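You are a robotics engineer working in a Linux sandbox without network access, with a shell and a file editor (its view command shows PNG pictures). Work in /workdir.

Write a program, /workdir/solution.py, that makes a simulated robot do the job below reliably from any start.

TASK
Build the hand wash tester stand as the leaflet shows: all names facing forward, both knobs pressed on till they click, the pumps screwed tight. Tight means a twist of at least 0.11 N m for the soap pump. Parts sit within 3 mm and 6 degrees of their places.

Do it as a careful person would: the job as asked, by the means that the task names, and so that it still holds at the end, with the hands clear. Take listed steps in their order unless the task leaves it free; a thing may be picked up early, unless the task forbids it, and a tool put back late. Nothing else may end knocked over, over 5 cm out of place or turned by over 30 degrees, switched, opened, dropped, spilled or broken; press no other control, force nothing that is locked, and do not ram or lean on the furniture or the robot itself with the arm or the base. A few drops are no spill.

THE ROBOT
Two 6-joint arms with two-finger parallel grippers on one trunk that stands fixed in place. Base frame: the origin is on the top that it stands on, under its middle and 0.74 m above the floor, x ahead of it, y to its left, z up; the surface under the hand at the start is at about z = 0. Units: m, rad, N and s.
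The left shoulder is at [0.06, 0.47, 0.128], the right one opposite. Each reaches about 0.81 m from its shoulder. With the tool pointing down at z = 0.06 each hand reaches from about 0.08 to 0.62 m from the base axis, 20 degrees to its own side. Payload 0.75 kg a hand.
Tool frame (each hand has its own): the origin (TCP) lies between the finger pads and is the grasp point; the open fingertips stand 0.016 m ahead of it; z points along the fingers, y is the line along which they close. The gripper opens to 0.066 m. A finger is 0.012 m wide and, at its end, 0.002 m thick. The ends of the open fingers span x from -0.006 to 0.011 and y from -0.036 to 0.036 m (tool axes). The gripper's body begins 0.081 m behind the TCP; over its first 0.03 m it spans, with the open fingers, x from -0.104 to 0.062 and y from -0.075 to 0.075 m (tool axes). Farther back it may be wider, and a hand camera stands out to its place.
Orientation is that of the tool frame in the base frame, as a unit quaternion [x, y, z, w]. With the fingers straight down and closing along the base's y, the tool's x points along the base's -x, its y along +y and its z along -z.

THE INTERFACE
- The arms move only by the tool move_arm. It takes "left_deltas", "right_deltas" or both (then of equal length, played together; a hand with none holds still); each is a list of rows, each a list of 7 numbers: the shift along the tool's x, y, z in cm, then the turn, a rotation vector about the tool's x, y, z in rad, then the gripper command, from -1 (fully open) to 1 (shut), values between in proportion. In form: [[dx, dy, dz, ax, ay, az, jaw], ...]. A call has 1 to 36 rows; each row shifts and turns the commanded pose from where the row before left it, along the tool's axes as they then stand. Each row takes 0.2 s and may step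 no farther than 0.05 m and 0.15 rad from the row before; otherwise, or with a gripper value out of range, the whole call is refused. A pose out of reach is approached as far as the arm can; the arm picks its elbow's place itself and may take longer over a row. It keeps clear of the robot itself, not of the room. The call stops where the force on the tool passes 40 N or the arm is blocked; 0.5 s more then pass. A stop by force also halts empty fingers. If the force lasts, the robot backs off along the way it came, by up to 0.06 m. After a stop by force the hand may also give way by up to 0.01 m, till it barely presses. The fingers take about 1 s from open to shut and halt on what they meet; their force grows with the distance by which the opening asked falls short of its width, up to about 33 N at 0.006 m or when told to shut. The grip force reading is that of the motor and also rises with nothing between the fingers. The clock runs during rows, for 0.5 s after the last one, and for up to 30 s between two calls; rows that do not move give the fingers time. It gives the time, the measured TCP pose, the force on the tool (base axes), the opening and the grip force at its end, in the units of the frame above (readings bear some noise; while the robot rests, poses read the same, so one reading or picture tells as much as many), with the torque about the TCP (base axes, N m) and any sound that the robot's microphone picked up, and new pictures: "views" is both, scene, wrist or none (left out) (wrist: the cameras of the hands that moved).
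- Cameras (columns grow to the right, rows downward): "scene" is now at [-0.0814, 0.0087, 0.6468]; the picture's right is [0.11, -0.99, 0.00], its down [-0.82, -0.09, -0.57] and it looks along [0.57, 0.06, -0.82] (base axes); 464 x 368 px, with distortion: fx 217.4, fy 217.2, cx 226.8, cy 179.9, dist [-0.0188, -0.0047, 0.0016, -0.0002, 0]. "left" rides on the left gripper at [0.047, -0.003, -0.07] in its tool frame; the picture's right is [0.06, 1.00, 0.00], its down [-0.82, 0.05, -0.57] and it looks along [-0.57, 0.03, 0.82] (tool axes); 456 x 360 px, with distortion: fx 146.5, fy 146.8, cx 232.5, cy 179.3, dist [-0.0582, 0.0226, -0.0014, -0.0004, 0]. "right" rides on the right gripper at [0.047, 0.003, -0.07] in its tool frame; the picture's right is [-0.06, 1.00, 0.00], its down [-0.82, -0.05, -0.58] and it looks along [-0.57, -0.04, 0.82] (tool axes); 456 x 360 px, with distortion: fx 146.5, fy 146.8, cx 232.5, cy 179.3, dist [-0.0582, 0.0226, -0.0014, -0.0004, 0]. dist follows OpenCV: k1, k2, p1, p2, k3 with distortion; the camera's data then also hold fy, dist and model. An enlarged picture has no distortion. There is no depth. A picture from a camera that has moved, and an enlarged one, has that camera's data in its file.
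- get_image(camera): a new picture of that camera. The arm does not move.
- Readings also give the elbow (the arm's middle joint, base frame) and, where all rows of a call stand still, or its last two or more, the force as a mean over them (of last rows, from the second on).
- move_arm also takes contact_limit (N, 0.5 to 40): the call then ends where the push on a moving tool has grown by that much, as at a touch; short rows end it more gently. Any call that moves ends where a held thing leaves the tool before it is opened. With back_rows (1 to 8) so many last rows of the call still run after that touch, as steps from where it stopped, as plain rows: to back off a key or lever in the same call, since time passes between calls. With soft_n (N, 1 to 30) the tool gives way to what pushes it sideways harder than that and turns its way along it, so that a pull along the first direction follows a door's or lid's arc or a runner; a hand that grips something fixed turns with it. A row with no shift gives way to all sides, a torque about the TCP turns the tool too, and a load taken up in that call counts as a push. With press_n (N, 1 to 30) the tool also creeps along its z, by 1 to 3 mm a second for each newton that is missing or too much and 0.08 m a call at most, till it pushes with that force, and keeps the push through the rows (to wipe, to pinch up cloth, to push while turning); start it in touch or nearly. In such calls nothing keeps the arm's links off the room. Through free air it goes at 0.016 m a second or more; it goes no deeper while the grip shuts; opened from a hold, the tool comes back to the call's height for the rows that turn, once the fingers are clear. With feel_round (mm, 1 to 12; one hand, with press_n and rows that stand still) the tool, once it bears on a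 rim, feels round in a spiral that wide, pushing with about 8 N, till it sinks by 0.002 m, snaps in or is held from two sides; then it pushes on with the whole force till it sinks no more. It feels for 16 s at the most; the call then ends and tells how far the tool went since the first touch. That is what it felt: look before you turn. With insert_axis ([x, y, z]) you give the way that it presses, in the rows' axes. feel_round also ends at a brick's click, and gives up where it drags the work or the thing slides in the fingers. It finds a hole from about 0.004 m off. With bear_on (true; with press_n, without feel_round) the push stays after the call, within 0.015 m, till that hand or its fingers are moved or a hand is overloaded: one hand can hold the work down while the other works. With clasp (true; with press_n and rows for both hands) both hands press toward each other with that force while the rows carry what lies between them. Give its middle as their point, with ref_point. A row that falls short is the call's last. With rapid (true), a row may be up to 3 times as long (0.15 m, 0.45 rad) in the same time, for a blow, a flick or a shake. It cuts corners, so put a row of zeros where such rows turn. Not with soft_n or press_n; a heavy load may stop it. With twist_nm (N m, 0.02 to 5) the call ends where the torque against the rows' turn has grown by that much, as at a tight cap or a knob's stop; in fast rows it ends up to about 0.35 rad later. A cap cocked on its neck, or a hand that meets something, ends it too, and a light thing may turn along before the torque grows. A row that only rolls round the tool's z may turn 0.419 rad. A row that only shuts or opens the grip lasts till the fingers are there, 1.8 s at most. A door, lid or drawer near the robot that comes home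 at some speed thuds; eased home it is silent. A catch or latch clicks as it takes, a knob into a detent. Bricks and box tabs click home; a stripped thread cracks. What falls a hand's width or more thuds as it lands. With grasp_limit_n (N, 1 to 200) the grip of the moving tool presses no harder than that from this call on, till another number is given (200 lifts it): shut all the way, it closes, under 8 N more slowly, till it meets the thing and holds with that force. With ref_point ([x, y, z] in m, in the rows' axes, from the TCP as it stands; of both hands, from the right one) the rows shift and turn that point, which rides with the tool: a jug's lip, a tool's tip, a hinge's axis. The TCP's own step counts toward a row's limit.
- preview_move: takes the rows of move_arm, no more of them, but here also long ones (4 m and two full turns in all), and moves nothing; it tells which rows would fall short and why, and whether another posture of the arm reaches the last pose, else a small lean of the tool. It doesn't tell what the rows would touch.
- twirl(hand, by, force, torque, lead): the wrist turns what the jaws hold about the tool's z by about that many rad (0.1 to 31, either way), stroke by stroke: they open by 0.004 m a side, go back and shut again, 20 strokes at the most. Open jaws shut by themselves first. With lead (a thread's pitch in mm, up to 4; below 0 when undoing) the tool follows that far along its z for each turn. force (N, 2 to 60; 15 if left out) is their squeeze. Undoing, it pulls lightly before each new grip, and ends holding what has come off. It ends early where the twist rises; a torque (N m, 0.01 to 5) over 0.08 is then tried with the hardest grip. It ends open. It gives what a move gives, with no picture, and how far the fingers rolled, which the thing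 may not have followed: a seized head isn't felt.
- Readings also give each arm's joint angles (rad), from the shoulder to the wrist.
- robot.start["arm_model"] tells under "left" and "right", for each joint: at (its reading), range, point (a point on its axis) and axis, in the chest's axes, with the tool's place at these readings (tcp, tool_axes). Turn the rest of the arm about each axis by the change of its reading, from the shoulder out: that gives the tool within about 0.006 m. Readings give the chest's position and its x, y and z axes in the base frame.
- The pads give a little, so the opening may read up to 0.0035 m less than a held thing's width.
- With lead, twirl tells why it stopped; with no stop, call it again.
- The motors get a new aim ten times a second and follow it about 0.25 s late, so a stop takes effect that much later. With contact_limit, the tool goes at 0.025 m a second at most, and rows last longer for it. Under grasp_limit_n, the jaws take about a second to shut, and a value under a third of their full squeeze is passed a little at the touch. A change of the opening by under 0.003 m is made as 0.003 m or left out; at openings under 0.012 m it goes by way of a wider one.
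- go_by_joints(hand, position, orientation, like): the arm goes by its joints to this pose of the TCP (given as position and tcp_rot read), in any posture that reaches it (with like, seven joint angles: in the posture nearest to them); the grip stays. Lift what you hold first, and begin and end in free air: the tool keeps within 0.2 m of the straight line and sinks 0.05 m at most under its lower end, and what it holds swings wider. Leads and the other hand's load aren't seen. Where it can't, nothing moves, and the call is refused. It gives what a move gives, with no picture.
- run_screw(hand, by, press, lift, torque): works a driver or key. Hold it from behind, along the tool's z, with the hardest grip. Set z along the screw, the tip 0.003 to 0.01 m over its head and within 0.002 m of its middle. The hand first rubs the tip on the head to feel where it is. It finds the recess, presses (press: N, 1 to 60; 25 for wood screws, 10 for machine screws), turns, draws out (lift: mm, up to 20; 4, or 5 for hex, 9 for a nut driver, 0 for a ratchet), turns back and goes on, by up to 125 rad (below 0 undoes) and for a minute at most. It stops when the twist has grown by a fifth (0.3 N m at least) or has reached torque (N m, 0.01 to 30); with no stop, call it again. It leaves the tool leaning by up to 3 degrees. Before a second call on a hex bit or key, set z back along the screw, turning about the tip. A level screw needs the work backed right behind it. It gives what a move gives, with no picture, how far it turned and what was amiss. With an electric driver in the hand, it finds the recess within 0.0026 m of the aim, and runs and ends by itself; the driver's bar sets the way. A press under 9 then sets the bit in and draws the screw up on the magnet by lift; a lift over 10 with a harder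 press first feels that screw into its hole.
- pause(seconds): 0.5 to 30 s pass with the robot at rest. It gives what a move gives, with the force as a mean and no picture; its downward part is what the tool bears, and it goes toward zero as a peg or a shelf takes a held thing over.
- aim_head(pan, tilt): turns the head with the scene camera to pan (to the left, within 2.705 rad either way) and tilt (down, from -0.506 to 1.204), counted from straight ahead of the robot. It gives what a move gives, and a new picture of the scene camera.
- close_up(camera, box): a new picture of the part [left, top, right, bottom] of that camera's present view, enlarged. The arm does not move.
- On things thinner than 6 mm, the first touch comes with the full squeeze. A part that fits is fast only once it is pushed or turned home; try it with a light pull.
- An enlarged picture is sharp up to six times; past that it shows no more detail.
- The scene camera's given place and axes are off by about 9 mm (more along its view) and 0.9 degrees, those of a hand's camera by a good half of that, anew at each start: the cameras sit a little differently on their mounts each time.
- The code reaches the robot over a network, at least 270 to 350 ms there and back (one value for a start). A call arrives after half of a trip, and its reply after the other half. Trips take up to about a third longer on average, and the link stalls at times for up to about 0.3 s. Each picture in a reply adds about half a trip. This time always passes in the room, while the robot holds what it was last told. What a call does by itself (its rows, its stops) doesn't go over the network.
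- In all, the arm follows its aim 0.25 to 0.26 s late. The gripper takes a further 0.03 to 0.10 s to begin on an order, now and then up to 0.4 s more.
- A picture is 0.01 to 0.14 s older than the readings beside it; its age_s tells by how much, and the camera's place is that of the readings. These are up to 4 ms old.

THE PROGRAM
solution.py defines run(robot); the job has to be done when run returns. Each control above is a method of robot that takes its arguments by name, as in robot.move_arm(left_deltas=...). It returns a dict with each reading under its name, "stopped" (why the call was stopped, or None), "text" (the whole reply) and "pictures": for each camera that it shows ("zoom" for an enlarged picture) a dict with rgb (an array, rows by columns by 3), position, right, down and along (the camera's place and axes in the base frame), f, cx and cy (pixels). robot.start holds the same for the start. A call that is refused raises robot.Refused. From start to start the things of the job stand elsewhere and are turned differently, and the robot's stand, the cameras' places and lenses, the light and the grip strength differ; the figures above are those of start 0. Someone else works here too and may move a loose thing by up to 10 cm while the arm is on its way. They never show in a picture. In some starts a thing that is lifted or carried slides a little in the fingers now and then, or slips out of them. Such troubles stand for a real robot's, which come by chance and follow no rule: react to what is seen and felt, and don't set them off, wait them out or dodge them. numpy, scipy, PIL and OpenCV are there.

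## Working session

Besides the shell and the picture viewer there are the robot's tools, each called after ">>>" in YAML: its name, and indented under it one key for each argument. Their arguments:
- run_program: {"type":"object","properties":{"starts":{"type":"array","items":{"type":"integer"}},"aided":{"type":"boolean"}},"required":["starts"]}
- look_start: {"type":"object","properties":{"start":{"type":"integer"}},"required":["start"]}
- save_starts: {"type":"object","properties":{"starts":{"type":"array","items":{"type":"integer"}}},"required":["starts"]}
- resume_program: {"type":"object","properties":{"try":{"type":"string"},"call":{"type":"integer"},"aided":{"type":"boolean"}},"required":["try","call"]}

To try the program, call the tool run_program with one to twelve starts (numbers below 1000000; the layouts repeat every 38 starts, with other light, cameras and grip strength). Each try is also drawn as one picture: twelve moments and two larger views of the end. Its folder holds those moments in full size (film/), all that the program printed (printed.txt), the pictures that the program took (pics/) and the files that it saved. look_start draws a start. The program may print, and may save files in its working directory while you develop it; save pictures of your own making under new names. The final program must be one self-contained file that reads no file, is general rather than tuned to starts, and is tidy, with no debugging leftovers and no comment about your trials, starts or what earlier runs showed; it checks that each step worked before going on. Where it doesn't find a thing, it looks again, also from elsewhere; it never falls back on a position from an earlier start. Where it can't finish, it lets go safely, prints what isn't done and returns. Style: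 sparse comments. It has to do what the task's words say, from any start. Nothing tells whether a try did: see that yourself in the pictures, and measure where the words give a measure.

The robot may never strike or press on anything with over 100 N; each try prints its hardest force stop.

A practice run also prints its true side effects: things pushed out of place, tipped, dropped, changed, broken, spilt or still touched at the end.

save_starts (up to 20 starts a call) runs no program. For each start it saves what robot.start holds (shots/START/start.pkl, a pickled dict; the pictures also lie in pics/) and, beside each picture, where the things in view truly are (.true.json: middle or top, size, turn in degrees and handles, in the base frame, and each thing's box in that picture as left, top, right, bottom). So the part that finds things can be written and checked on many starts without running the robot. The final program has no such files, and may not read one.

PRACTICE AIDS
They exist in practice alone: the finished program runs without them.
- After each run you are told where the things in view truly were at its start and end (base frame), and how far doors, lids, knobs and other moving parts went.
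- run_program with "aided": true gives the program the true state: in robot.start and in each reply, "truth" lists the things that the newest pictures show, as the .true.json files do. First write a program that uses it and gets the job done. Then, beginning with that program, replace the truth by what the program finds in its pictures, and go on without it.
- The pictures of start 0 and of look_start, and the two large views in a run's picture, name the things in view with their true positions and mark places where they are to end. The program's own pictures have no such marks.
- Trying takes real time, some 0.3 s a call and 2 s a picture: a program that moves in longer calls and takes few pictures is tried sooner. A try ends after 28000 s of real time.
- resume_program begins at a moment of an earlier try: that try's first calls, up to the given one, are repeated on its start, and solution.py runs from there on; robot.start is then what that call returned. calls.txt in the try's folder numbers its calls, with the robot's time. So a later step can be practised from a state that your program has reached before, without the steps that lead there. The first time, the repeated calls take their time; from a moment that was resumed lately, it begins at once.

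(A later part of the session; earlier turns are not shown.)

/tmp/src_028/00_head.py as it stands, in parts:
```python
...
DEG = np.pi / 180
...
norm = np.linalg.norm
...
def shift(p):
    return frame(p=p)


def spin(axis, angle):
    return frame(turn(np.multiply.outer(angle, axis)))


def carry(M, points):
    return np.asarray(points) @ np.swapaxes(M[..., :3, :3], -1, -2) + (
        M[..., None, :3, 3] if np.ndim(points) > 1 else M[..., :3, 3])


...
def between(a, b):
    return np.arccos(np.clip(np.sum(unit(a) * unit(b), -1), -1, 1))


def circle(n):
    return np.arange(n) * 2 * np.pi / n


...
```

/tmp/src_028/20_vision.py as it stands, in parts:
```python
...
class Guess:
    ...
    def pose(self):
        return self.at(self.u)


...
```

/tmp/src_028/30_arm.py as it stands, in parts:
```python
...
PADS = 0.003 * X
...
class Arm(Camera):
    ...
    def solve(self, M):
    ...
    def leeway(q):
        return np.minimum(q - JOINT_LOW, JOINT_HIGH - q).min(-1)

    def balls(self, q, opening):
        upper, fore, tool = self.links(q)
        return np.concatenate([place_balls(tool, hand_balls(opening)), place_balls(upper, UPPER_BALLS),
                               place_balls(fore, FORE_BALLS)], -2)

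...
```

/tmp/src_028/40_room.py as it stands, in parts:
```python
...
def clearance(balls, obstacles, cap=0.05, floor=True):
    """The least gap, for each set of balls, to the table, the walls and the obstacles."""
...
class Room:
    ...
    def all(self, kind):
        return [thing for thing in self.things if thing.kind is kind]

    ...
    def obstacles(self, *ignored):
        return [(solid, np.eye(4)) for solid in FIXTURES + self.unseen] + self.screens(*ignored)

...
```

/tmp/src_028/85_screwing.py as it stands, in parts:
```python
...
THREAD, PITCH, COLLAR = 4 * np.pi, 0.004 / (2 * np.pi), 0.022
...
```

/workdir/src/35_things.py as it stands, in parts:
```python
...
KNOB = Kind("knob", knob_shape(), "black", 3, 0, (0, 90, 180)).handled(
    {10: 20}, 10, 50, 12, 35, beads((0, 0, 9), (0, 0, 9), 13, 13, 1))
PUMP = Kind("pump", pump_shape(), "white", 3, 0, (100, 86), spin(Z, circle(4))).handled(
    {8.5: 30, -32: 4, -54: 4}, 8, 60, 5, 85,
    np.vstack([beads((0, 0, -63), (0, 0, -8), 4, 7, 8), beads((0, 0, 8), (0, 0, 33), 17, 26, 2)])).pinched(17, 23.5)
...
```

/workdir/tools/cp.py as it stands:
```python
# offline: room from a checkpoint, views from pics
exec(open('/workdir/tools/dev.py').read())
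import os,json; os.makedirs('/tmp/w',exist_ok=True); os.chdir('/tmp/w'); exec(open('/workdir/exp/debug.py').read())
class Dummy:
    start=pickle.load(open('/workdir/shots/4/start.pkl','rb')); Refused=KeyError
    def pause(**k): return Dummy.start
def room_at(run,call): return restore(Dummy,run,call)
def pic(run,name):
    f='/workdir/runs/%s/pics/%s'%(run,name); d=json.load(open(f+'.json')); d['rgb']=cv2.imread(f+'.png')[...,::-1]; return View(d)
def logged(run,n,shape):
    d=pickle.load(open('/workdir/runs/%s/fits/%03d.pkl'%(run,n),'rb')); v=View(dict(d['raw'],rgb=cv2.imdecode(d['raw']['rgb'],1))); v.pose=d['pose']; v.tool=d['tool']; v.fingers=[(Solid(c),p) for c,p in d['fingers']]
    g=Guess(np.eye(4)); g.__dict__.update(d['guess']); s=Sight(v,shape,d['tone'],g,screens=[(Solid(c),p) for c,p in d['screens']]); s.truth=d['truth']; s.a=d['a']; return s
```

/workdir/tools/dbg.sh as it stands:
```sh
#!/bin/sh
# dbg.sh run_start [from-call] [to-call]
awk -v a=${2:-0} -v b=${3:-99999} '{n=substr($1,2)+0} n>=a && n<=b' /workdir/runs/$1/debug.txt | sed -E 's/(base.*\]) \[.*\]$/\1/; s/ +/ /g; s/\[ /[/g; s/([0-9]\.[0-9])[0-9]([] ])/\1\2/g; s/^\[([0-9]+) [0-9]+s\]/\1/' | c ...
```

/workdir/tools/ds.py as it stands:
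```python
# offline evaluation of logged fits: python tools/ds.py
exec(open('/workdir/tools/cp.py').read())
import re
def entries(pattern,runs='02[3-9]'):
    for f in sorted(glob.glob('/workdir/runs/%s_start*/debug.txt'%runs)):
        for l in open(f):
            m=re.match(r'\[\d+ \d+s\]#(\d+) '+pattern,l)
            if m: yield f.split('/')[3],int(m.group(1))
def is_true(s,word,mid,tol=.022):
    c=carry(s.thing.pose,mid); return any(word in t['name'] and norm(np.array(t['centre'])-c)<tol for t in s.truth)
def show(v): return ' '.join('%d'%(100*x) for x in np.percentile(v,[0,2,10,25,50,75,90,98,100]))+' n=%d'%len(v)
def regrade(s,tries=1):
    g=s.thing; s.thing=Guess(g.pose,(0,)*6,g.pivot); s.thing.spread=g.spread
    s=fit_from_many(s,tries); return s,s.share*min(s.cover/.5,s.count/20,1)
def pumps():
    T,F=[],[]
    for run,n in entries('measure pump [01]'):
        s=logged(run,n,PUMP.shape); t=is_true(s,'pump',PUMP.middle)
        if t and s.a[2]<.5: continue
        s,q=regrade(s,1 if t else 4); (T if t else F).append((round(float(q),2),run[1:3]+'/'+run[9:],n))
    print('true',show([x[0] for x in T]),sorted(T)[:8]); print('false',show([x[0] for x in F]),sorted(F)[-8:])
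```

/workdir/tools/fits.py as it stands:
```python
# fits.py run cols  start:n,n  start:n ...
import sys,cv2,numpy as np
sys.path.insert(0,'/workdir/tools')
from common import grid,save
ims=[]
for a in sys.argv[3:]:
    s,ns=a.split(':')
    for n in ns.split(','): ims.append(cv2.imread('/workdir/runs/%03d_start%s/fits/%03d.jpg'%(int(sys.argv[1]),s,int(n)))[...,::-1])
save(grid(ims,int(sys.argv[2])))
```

```bash
cd /workdir; tools/dbg.sh 028_start8 0 200 | grep "pink bottle" | cut -c1-110; python tools/fits.py 028 4 8:209,212,213,214,216,218 5:197; python - <<'E'
exec(open('/workdir/tools/ds.py').read())
for n in (208,209,211,212,213,214,216):
    s=logged('028_start8',n,PUMP.shape); c=carry(s.thing.pose,PUMP.middle); t=min([t for t in s.truth if t['name']=='soap pump'],key=lambda t:norm(c-t['centre'])); print(n,t['tilt'],t['centre'],round(between(s.thing.pose[:3,2],Z)/DEG),c*1000)
room=room_at('028_start5',509)
for t in room.all(PUMP)+room.all(KNOB): print(t.name,t.placed,t.done,t.wound,None if t.pose is None else t.pose[:3,3]*1000)
t=[t for t in room.all(PUMP) if t.placed and not t.done][0]
for arm in room.arms:
    tools = shift(t.pose[:3, 3] + COLLAR * Z) @ spin(Z, circle(12)) @ spin(Y, np.pi) @ shift(-PADS); q=arm.solve(tools); print(arm.leeway(q),clearance(arm.balls(q,0),room.obstacles(t))*1000)
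E
for s in 10 57 12; do echo == $s; tools/dbg.sh 028_start$s | grep "rolled\|[0-9] pump\|collar\|pulled" | awk '/pulled/{printf "pull %s; ",$3} /collar/{printf "C %s %s; ",$(NF-2),$NF} /rolled/{printf "r%s ",$4} / pump /{printf "see%s ",$NF; } /True/{print ""}'; echo; done
```

```text
58 spot pink bottle [(0.79, 0.35), (0.64, 0.41), (0.6, 0.36), (0.5, 0.4), (0.41, 0.23), (0.4, 0.18), (0.36, 0.
75 spot pink bottle []
78 spot pink bottle [(0.36, 0.16), (0.33, 0.01), (0.31, 0.01), (0.27, 0.09), (0.24, 0.0), (0.23, 0.0), (0.22, 
81 spot pink bottle []
84 spot pink bottle []
164 spot pink bottle [(0.78, 0.4), (0.65, 0.43), (0.6, 0.32), (0.52, 0.43), (0.41, 0.23), (0.37, 0.24), (0.33,
166 spot pink bottle []
169 spot pink bottle [(0.31, 0.0), (0.3, 0.0), (0.27, 0.0), (0.27, 0.0), (0.25, 0.0), (0.25, 0.0)]
171 spot pink bottle []
174 spot pink bottle []
174 FAILED pink bottle the pink bottle is nowhere to be seen
185 spot pink bottle [(0.78, 0.39), (0.65, 0.41), (0.6, 0.33), (0.52, 0.37), (0.41, 0.23), (0.37, 0.24), (0.33
187 spot pink bottle []
190 spot pink bottle [(0.31, 0.0), (0.3, 0.0), (0.27, 0.0), (0.27, 0.0), (0.25, 0.0), (0.23, 0.0)]
192 spot pink bottle []
195 spot pink bottle []
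198 spot pink bottle [(0.87, 0.97), (0.45, 0.36), (0.42, 0.33), (0.42, 0.31), (0.39, 0.26), (0.37, 0.29), (0.3
199#67 measure pink bottle 1.0 1.0 [0.1 0.1 0.1 0.1 -0.1 0.0]
208 101 [0.142, 0.058, 0.054] 100 [142.    55.57  54.17]
209 90 [0.149, 0.063, 0.013] 93 [148.7   61.37  17.44]
211 90 [0.149, 0.063, 0.013] 91 [147.38  60.39  19.35]
212 90 [0.149, 0.063, 0.013] 96 [149.75  61.85  20.89]
213 90 [0.149, 0.062, 0.05] 84 [148.65  61.25  48.46]
214 5 [0.341, -0.115, 0.171] 0 [ 349.75 -108.54  170.21]
216 51 [0.345, -0.122, 0.113] 50 [ 355.39 -118.51  115.76]
pump True True 12.492712448152602 [323.14 143.21  89.65]
pump True False 13.453494294346854 [319.87 -36.76  89.83]
pump False False 0 [  88.35 -166.52   18.53]
pump False False 0 [129.54 -40.15  11.93]
knob True True 0 [319.02 -82.75  85.68]
knob True True 0 [323.97 189.2   85.35]
[ 0.09  0.12  0.14  0.16 -0.12  0.16  0.14  0.11  0.08  0.06  0.05  0.06] [-3.64 -3.64 -3.64 -3.64 -3.64 -3.64 -3.64 -3.64 -3.64 -3.64 -3.64 -3.64]
[ 0.61  0.61  0.61  0.61  0.61  0.62  0.63  0.34 -0.15  0.37  0.63  0.62] [-3.64 -3.64 -3.64 -3.64 -3.64 -3.64 -3.64 -3.64 -3.64 -3.64 -3.64 -3.64]
== 10
see-7.9] C -1.622 True; 
pull 9.678; see0.2] C 0.004 False; r4.0 see0.1] C 2.2 False; r9.901 see1.0] C 2.687 False; r12.248 r12.589 r12.673 see9.7] see0.4] C -1.475 True; 
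pull 9.177; see0.1] C 0.003 False; r4.135 see1.6] C 2.1 False; r9.983 see0.5] C 2.596 False; r12.249 r12.578 r12.609 see8.7] see-2.4] C -1.527 True; 
pull 9.709; see-1.7] C -0.0 False; r5.188 see1.6] C 1.094 False; r11.047 see1.8] C 1.521 False; r12.246 r12.602 r12.641 see] see] C -1.796 False; r3.474 see0.1] C 1.016 False; r9.318 see2.4] C 1.496 False; r12.2 see0.4] C -1.472 False; r12.639 r12.672 see7.5] 
== 57
see2.8] C 2.667 True; 
pull 7.395; see-0.2] C -0.005 False; r4.347 see1.7] C 1.962 False; r10.184 see1.7] C 2.408 False; r12.249 r12.738 r12.764 see8.7] see-0.3] C -1.228 True; 
pull 10.043; see-1.7] C -0.0 False; r4.383 see1.8] C 1.903 False; r10.223 see1.2] C 2.334 False; r12.246 r12.721 r12.747 see10.2] see] C -1.691 True; 
pull 8.901; see-4.9] C -0.087 True; 
pull 11.2; see55.0] C 0.961 False; r5.893 see-2.1] C 1.313 False; r9.567 see0.8] C -2.307 False; r12.249 r12.494 r12.654 see5.9] see1.0] C 2.898 True; 
pull 8.102; see1.8] C 0.032 False; r4.313 see1.6] C 2.0 False; r10.154 see1.4] C 2.4 False; r12.244 r12.534 r12.565 see9.2] 
== 12
see-0.7] C -1.497 True; 
pull 7.707; see-2.6] C -0.046 False; r4.244 see1.8] C 2.027 False; r10.079 see0.6] C 2.452 False; r12.247 r12.592 r12.626 see6.8] see4.2] C -0.1 True; 
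pull 9.954; see3.1] C 0.056 False; r5.375 see0.5] C 0.973 False; r11.223 see3.1] C 1.454 False; r12.246 r12.584 r12.634 see9.6] see-0.2] C 2.963 True; 
pull 8.026; see] C -2.735 True; 
pull 9.241; see] C 0.058 False; r4.2 see1.3] C 2.094 False; r10.126 see0.4] C 2.505 False; r12.234 r12.467 r12.533 see9.7] see-2.5] C -1.7 True; 
pull 8.678; see-4.8] C -0.084 True; 
pull 10.329; see] C 0.012 False; r5.286 see1.3] C 1.034 False; r11.117 see1.4] C 1.487 False; r12.249 r13.178 r13.468 see51.0] C 0.002 False; r12.706 r12.997 see21.6] C -0.041 False; r12.743 r12.765 see8.9] 
```

View /workdir/view/a.png

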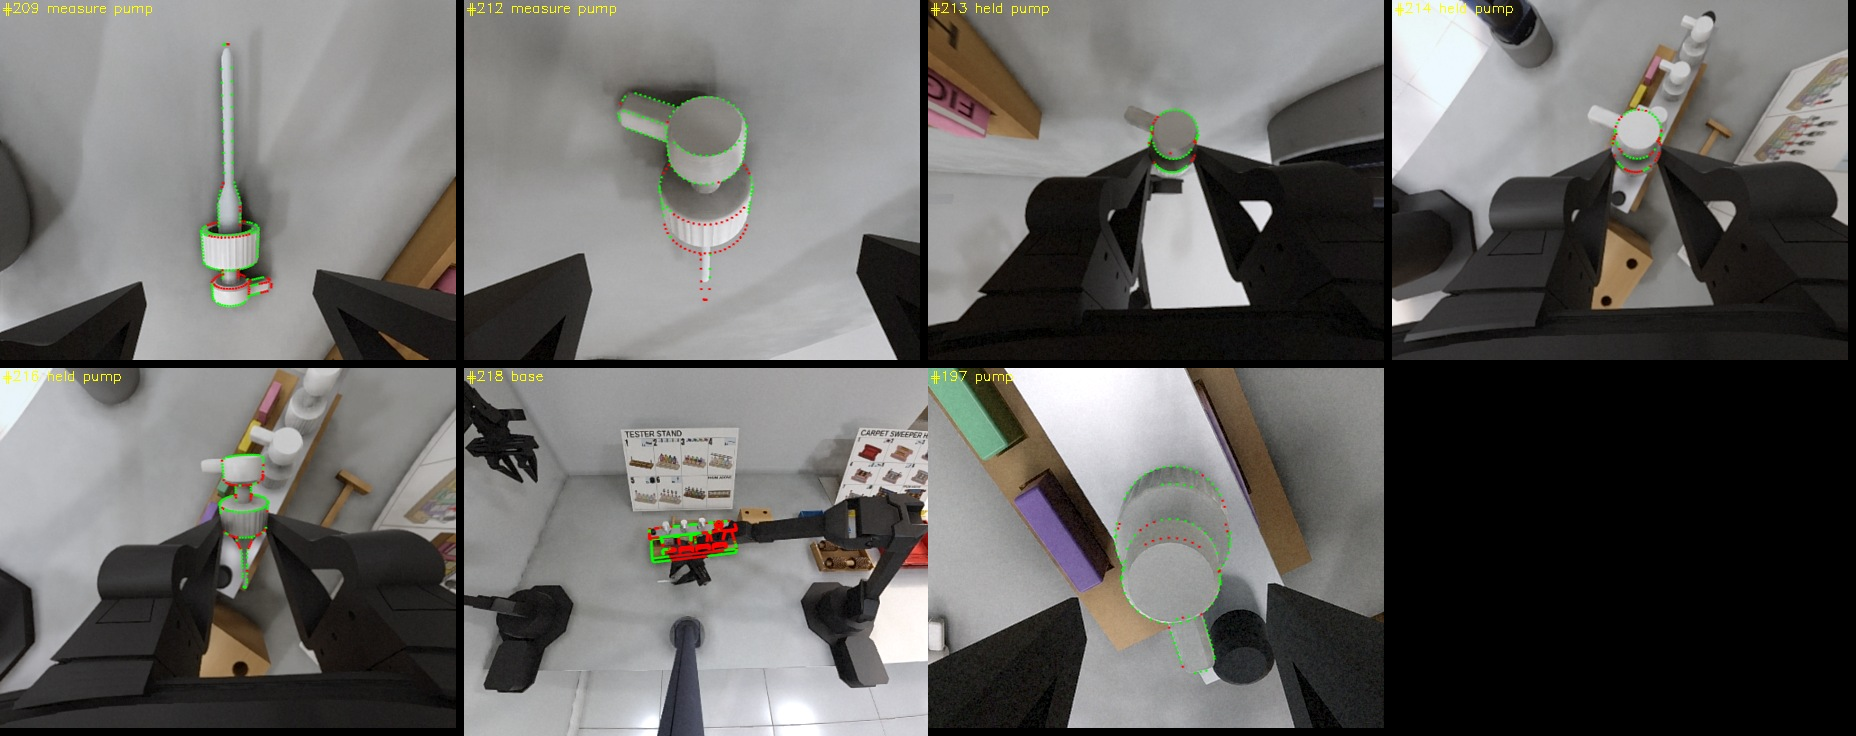

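```bash
cd /workdir; wc src/*.py; cat tools/mk.sh; ls; ls runs 2>/dev/null | tail
```

```text
    97    314   2431 src/00_head.py
   205   1191   9224 src/10_shapes.py
   267   1720  13721 src/20_vision.py
   235   1275  10631 src/30_arm.py
   117    774   5995 src/35_things.py
   137    778   6441 src/40_room.py
   110    637   5437 src/50_calibration.py
   367   2388  19579 src/60_search.py
   136   1005   7528 src/70_plan.py
   245   1324  11071 src/80_handling.py
   126    803   6105 src/85_screwing.py
    90    317   3113 src/90_job.py
  2132  12526 101276 total
#!/bin/sh
# mk.sh eN [run call]
cd /workdir; (cat src/*.py exp/debug.py; echo "RUN,CALL='$2',${3:-0}"; cat exp/$1.py) > solution.py; python -m py_compile solution.py
__pycache__
bak
exp
pics
runs
shots
solution.py
src
start0
tools
view
028_start13
028_start15
028_start38
028_start4
028_start41
028_start44
028_start5
028_start54
028_start57
028_start8
```

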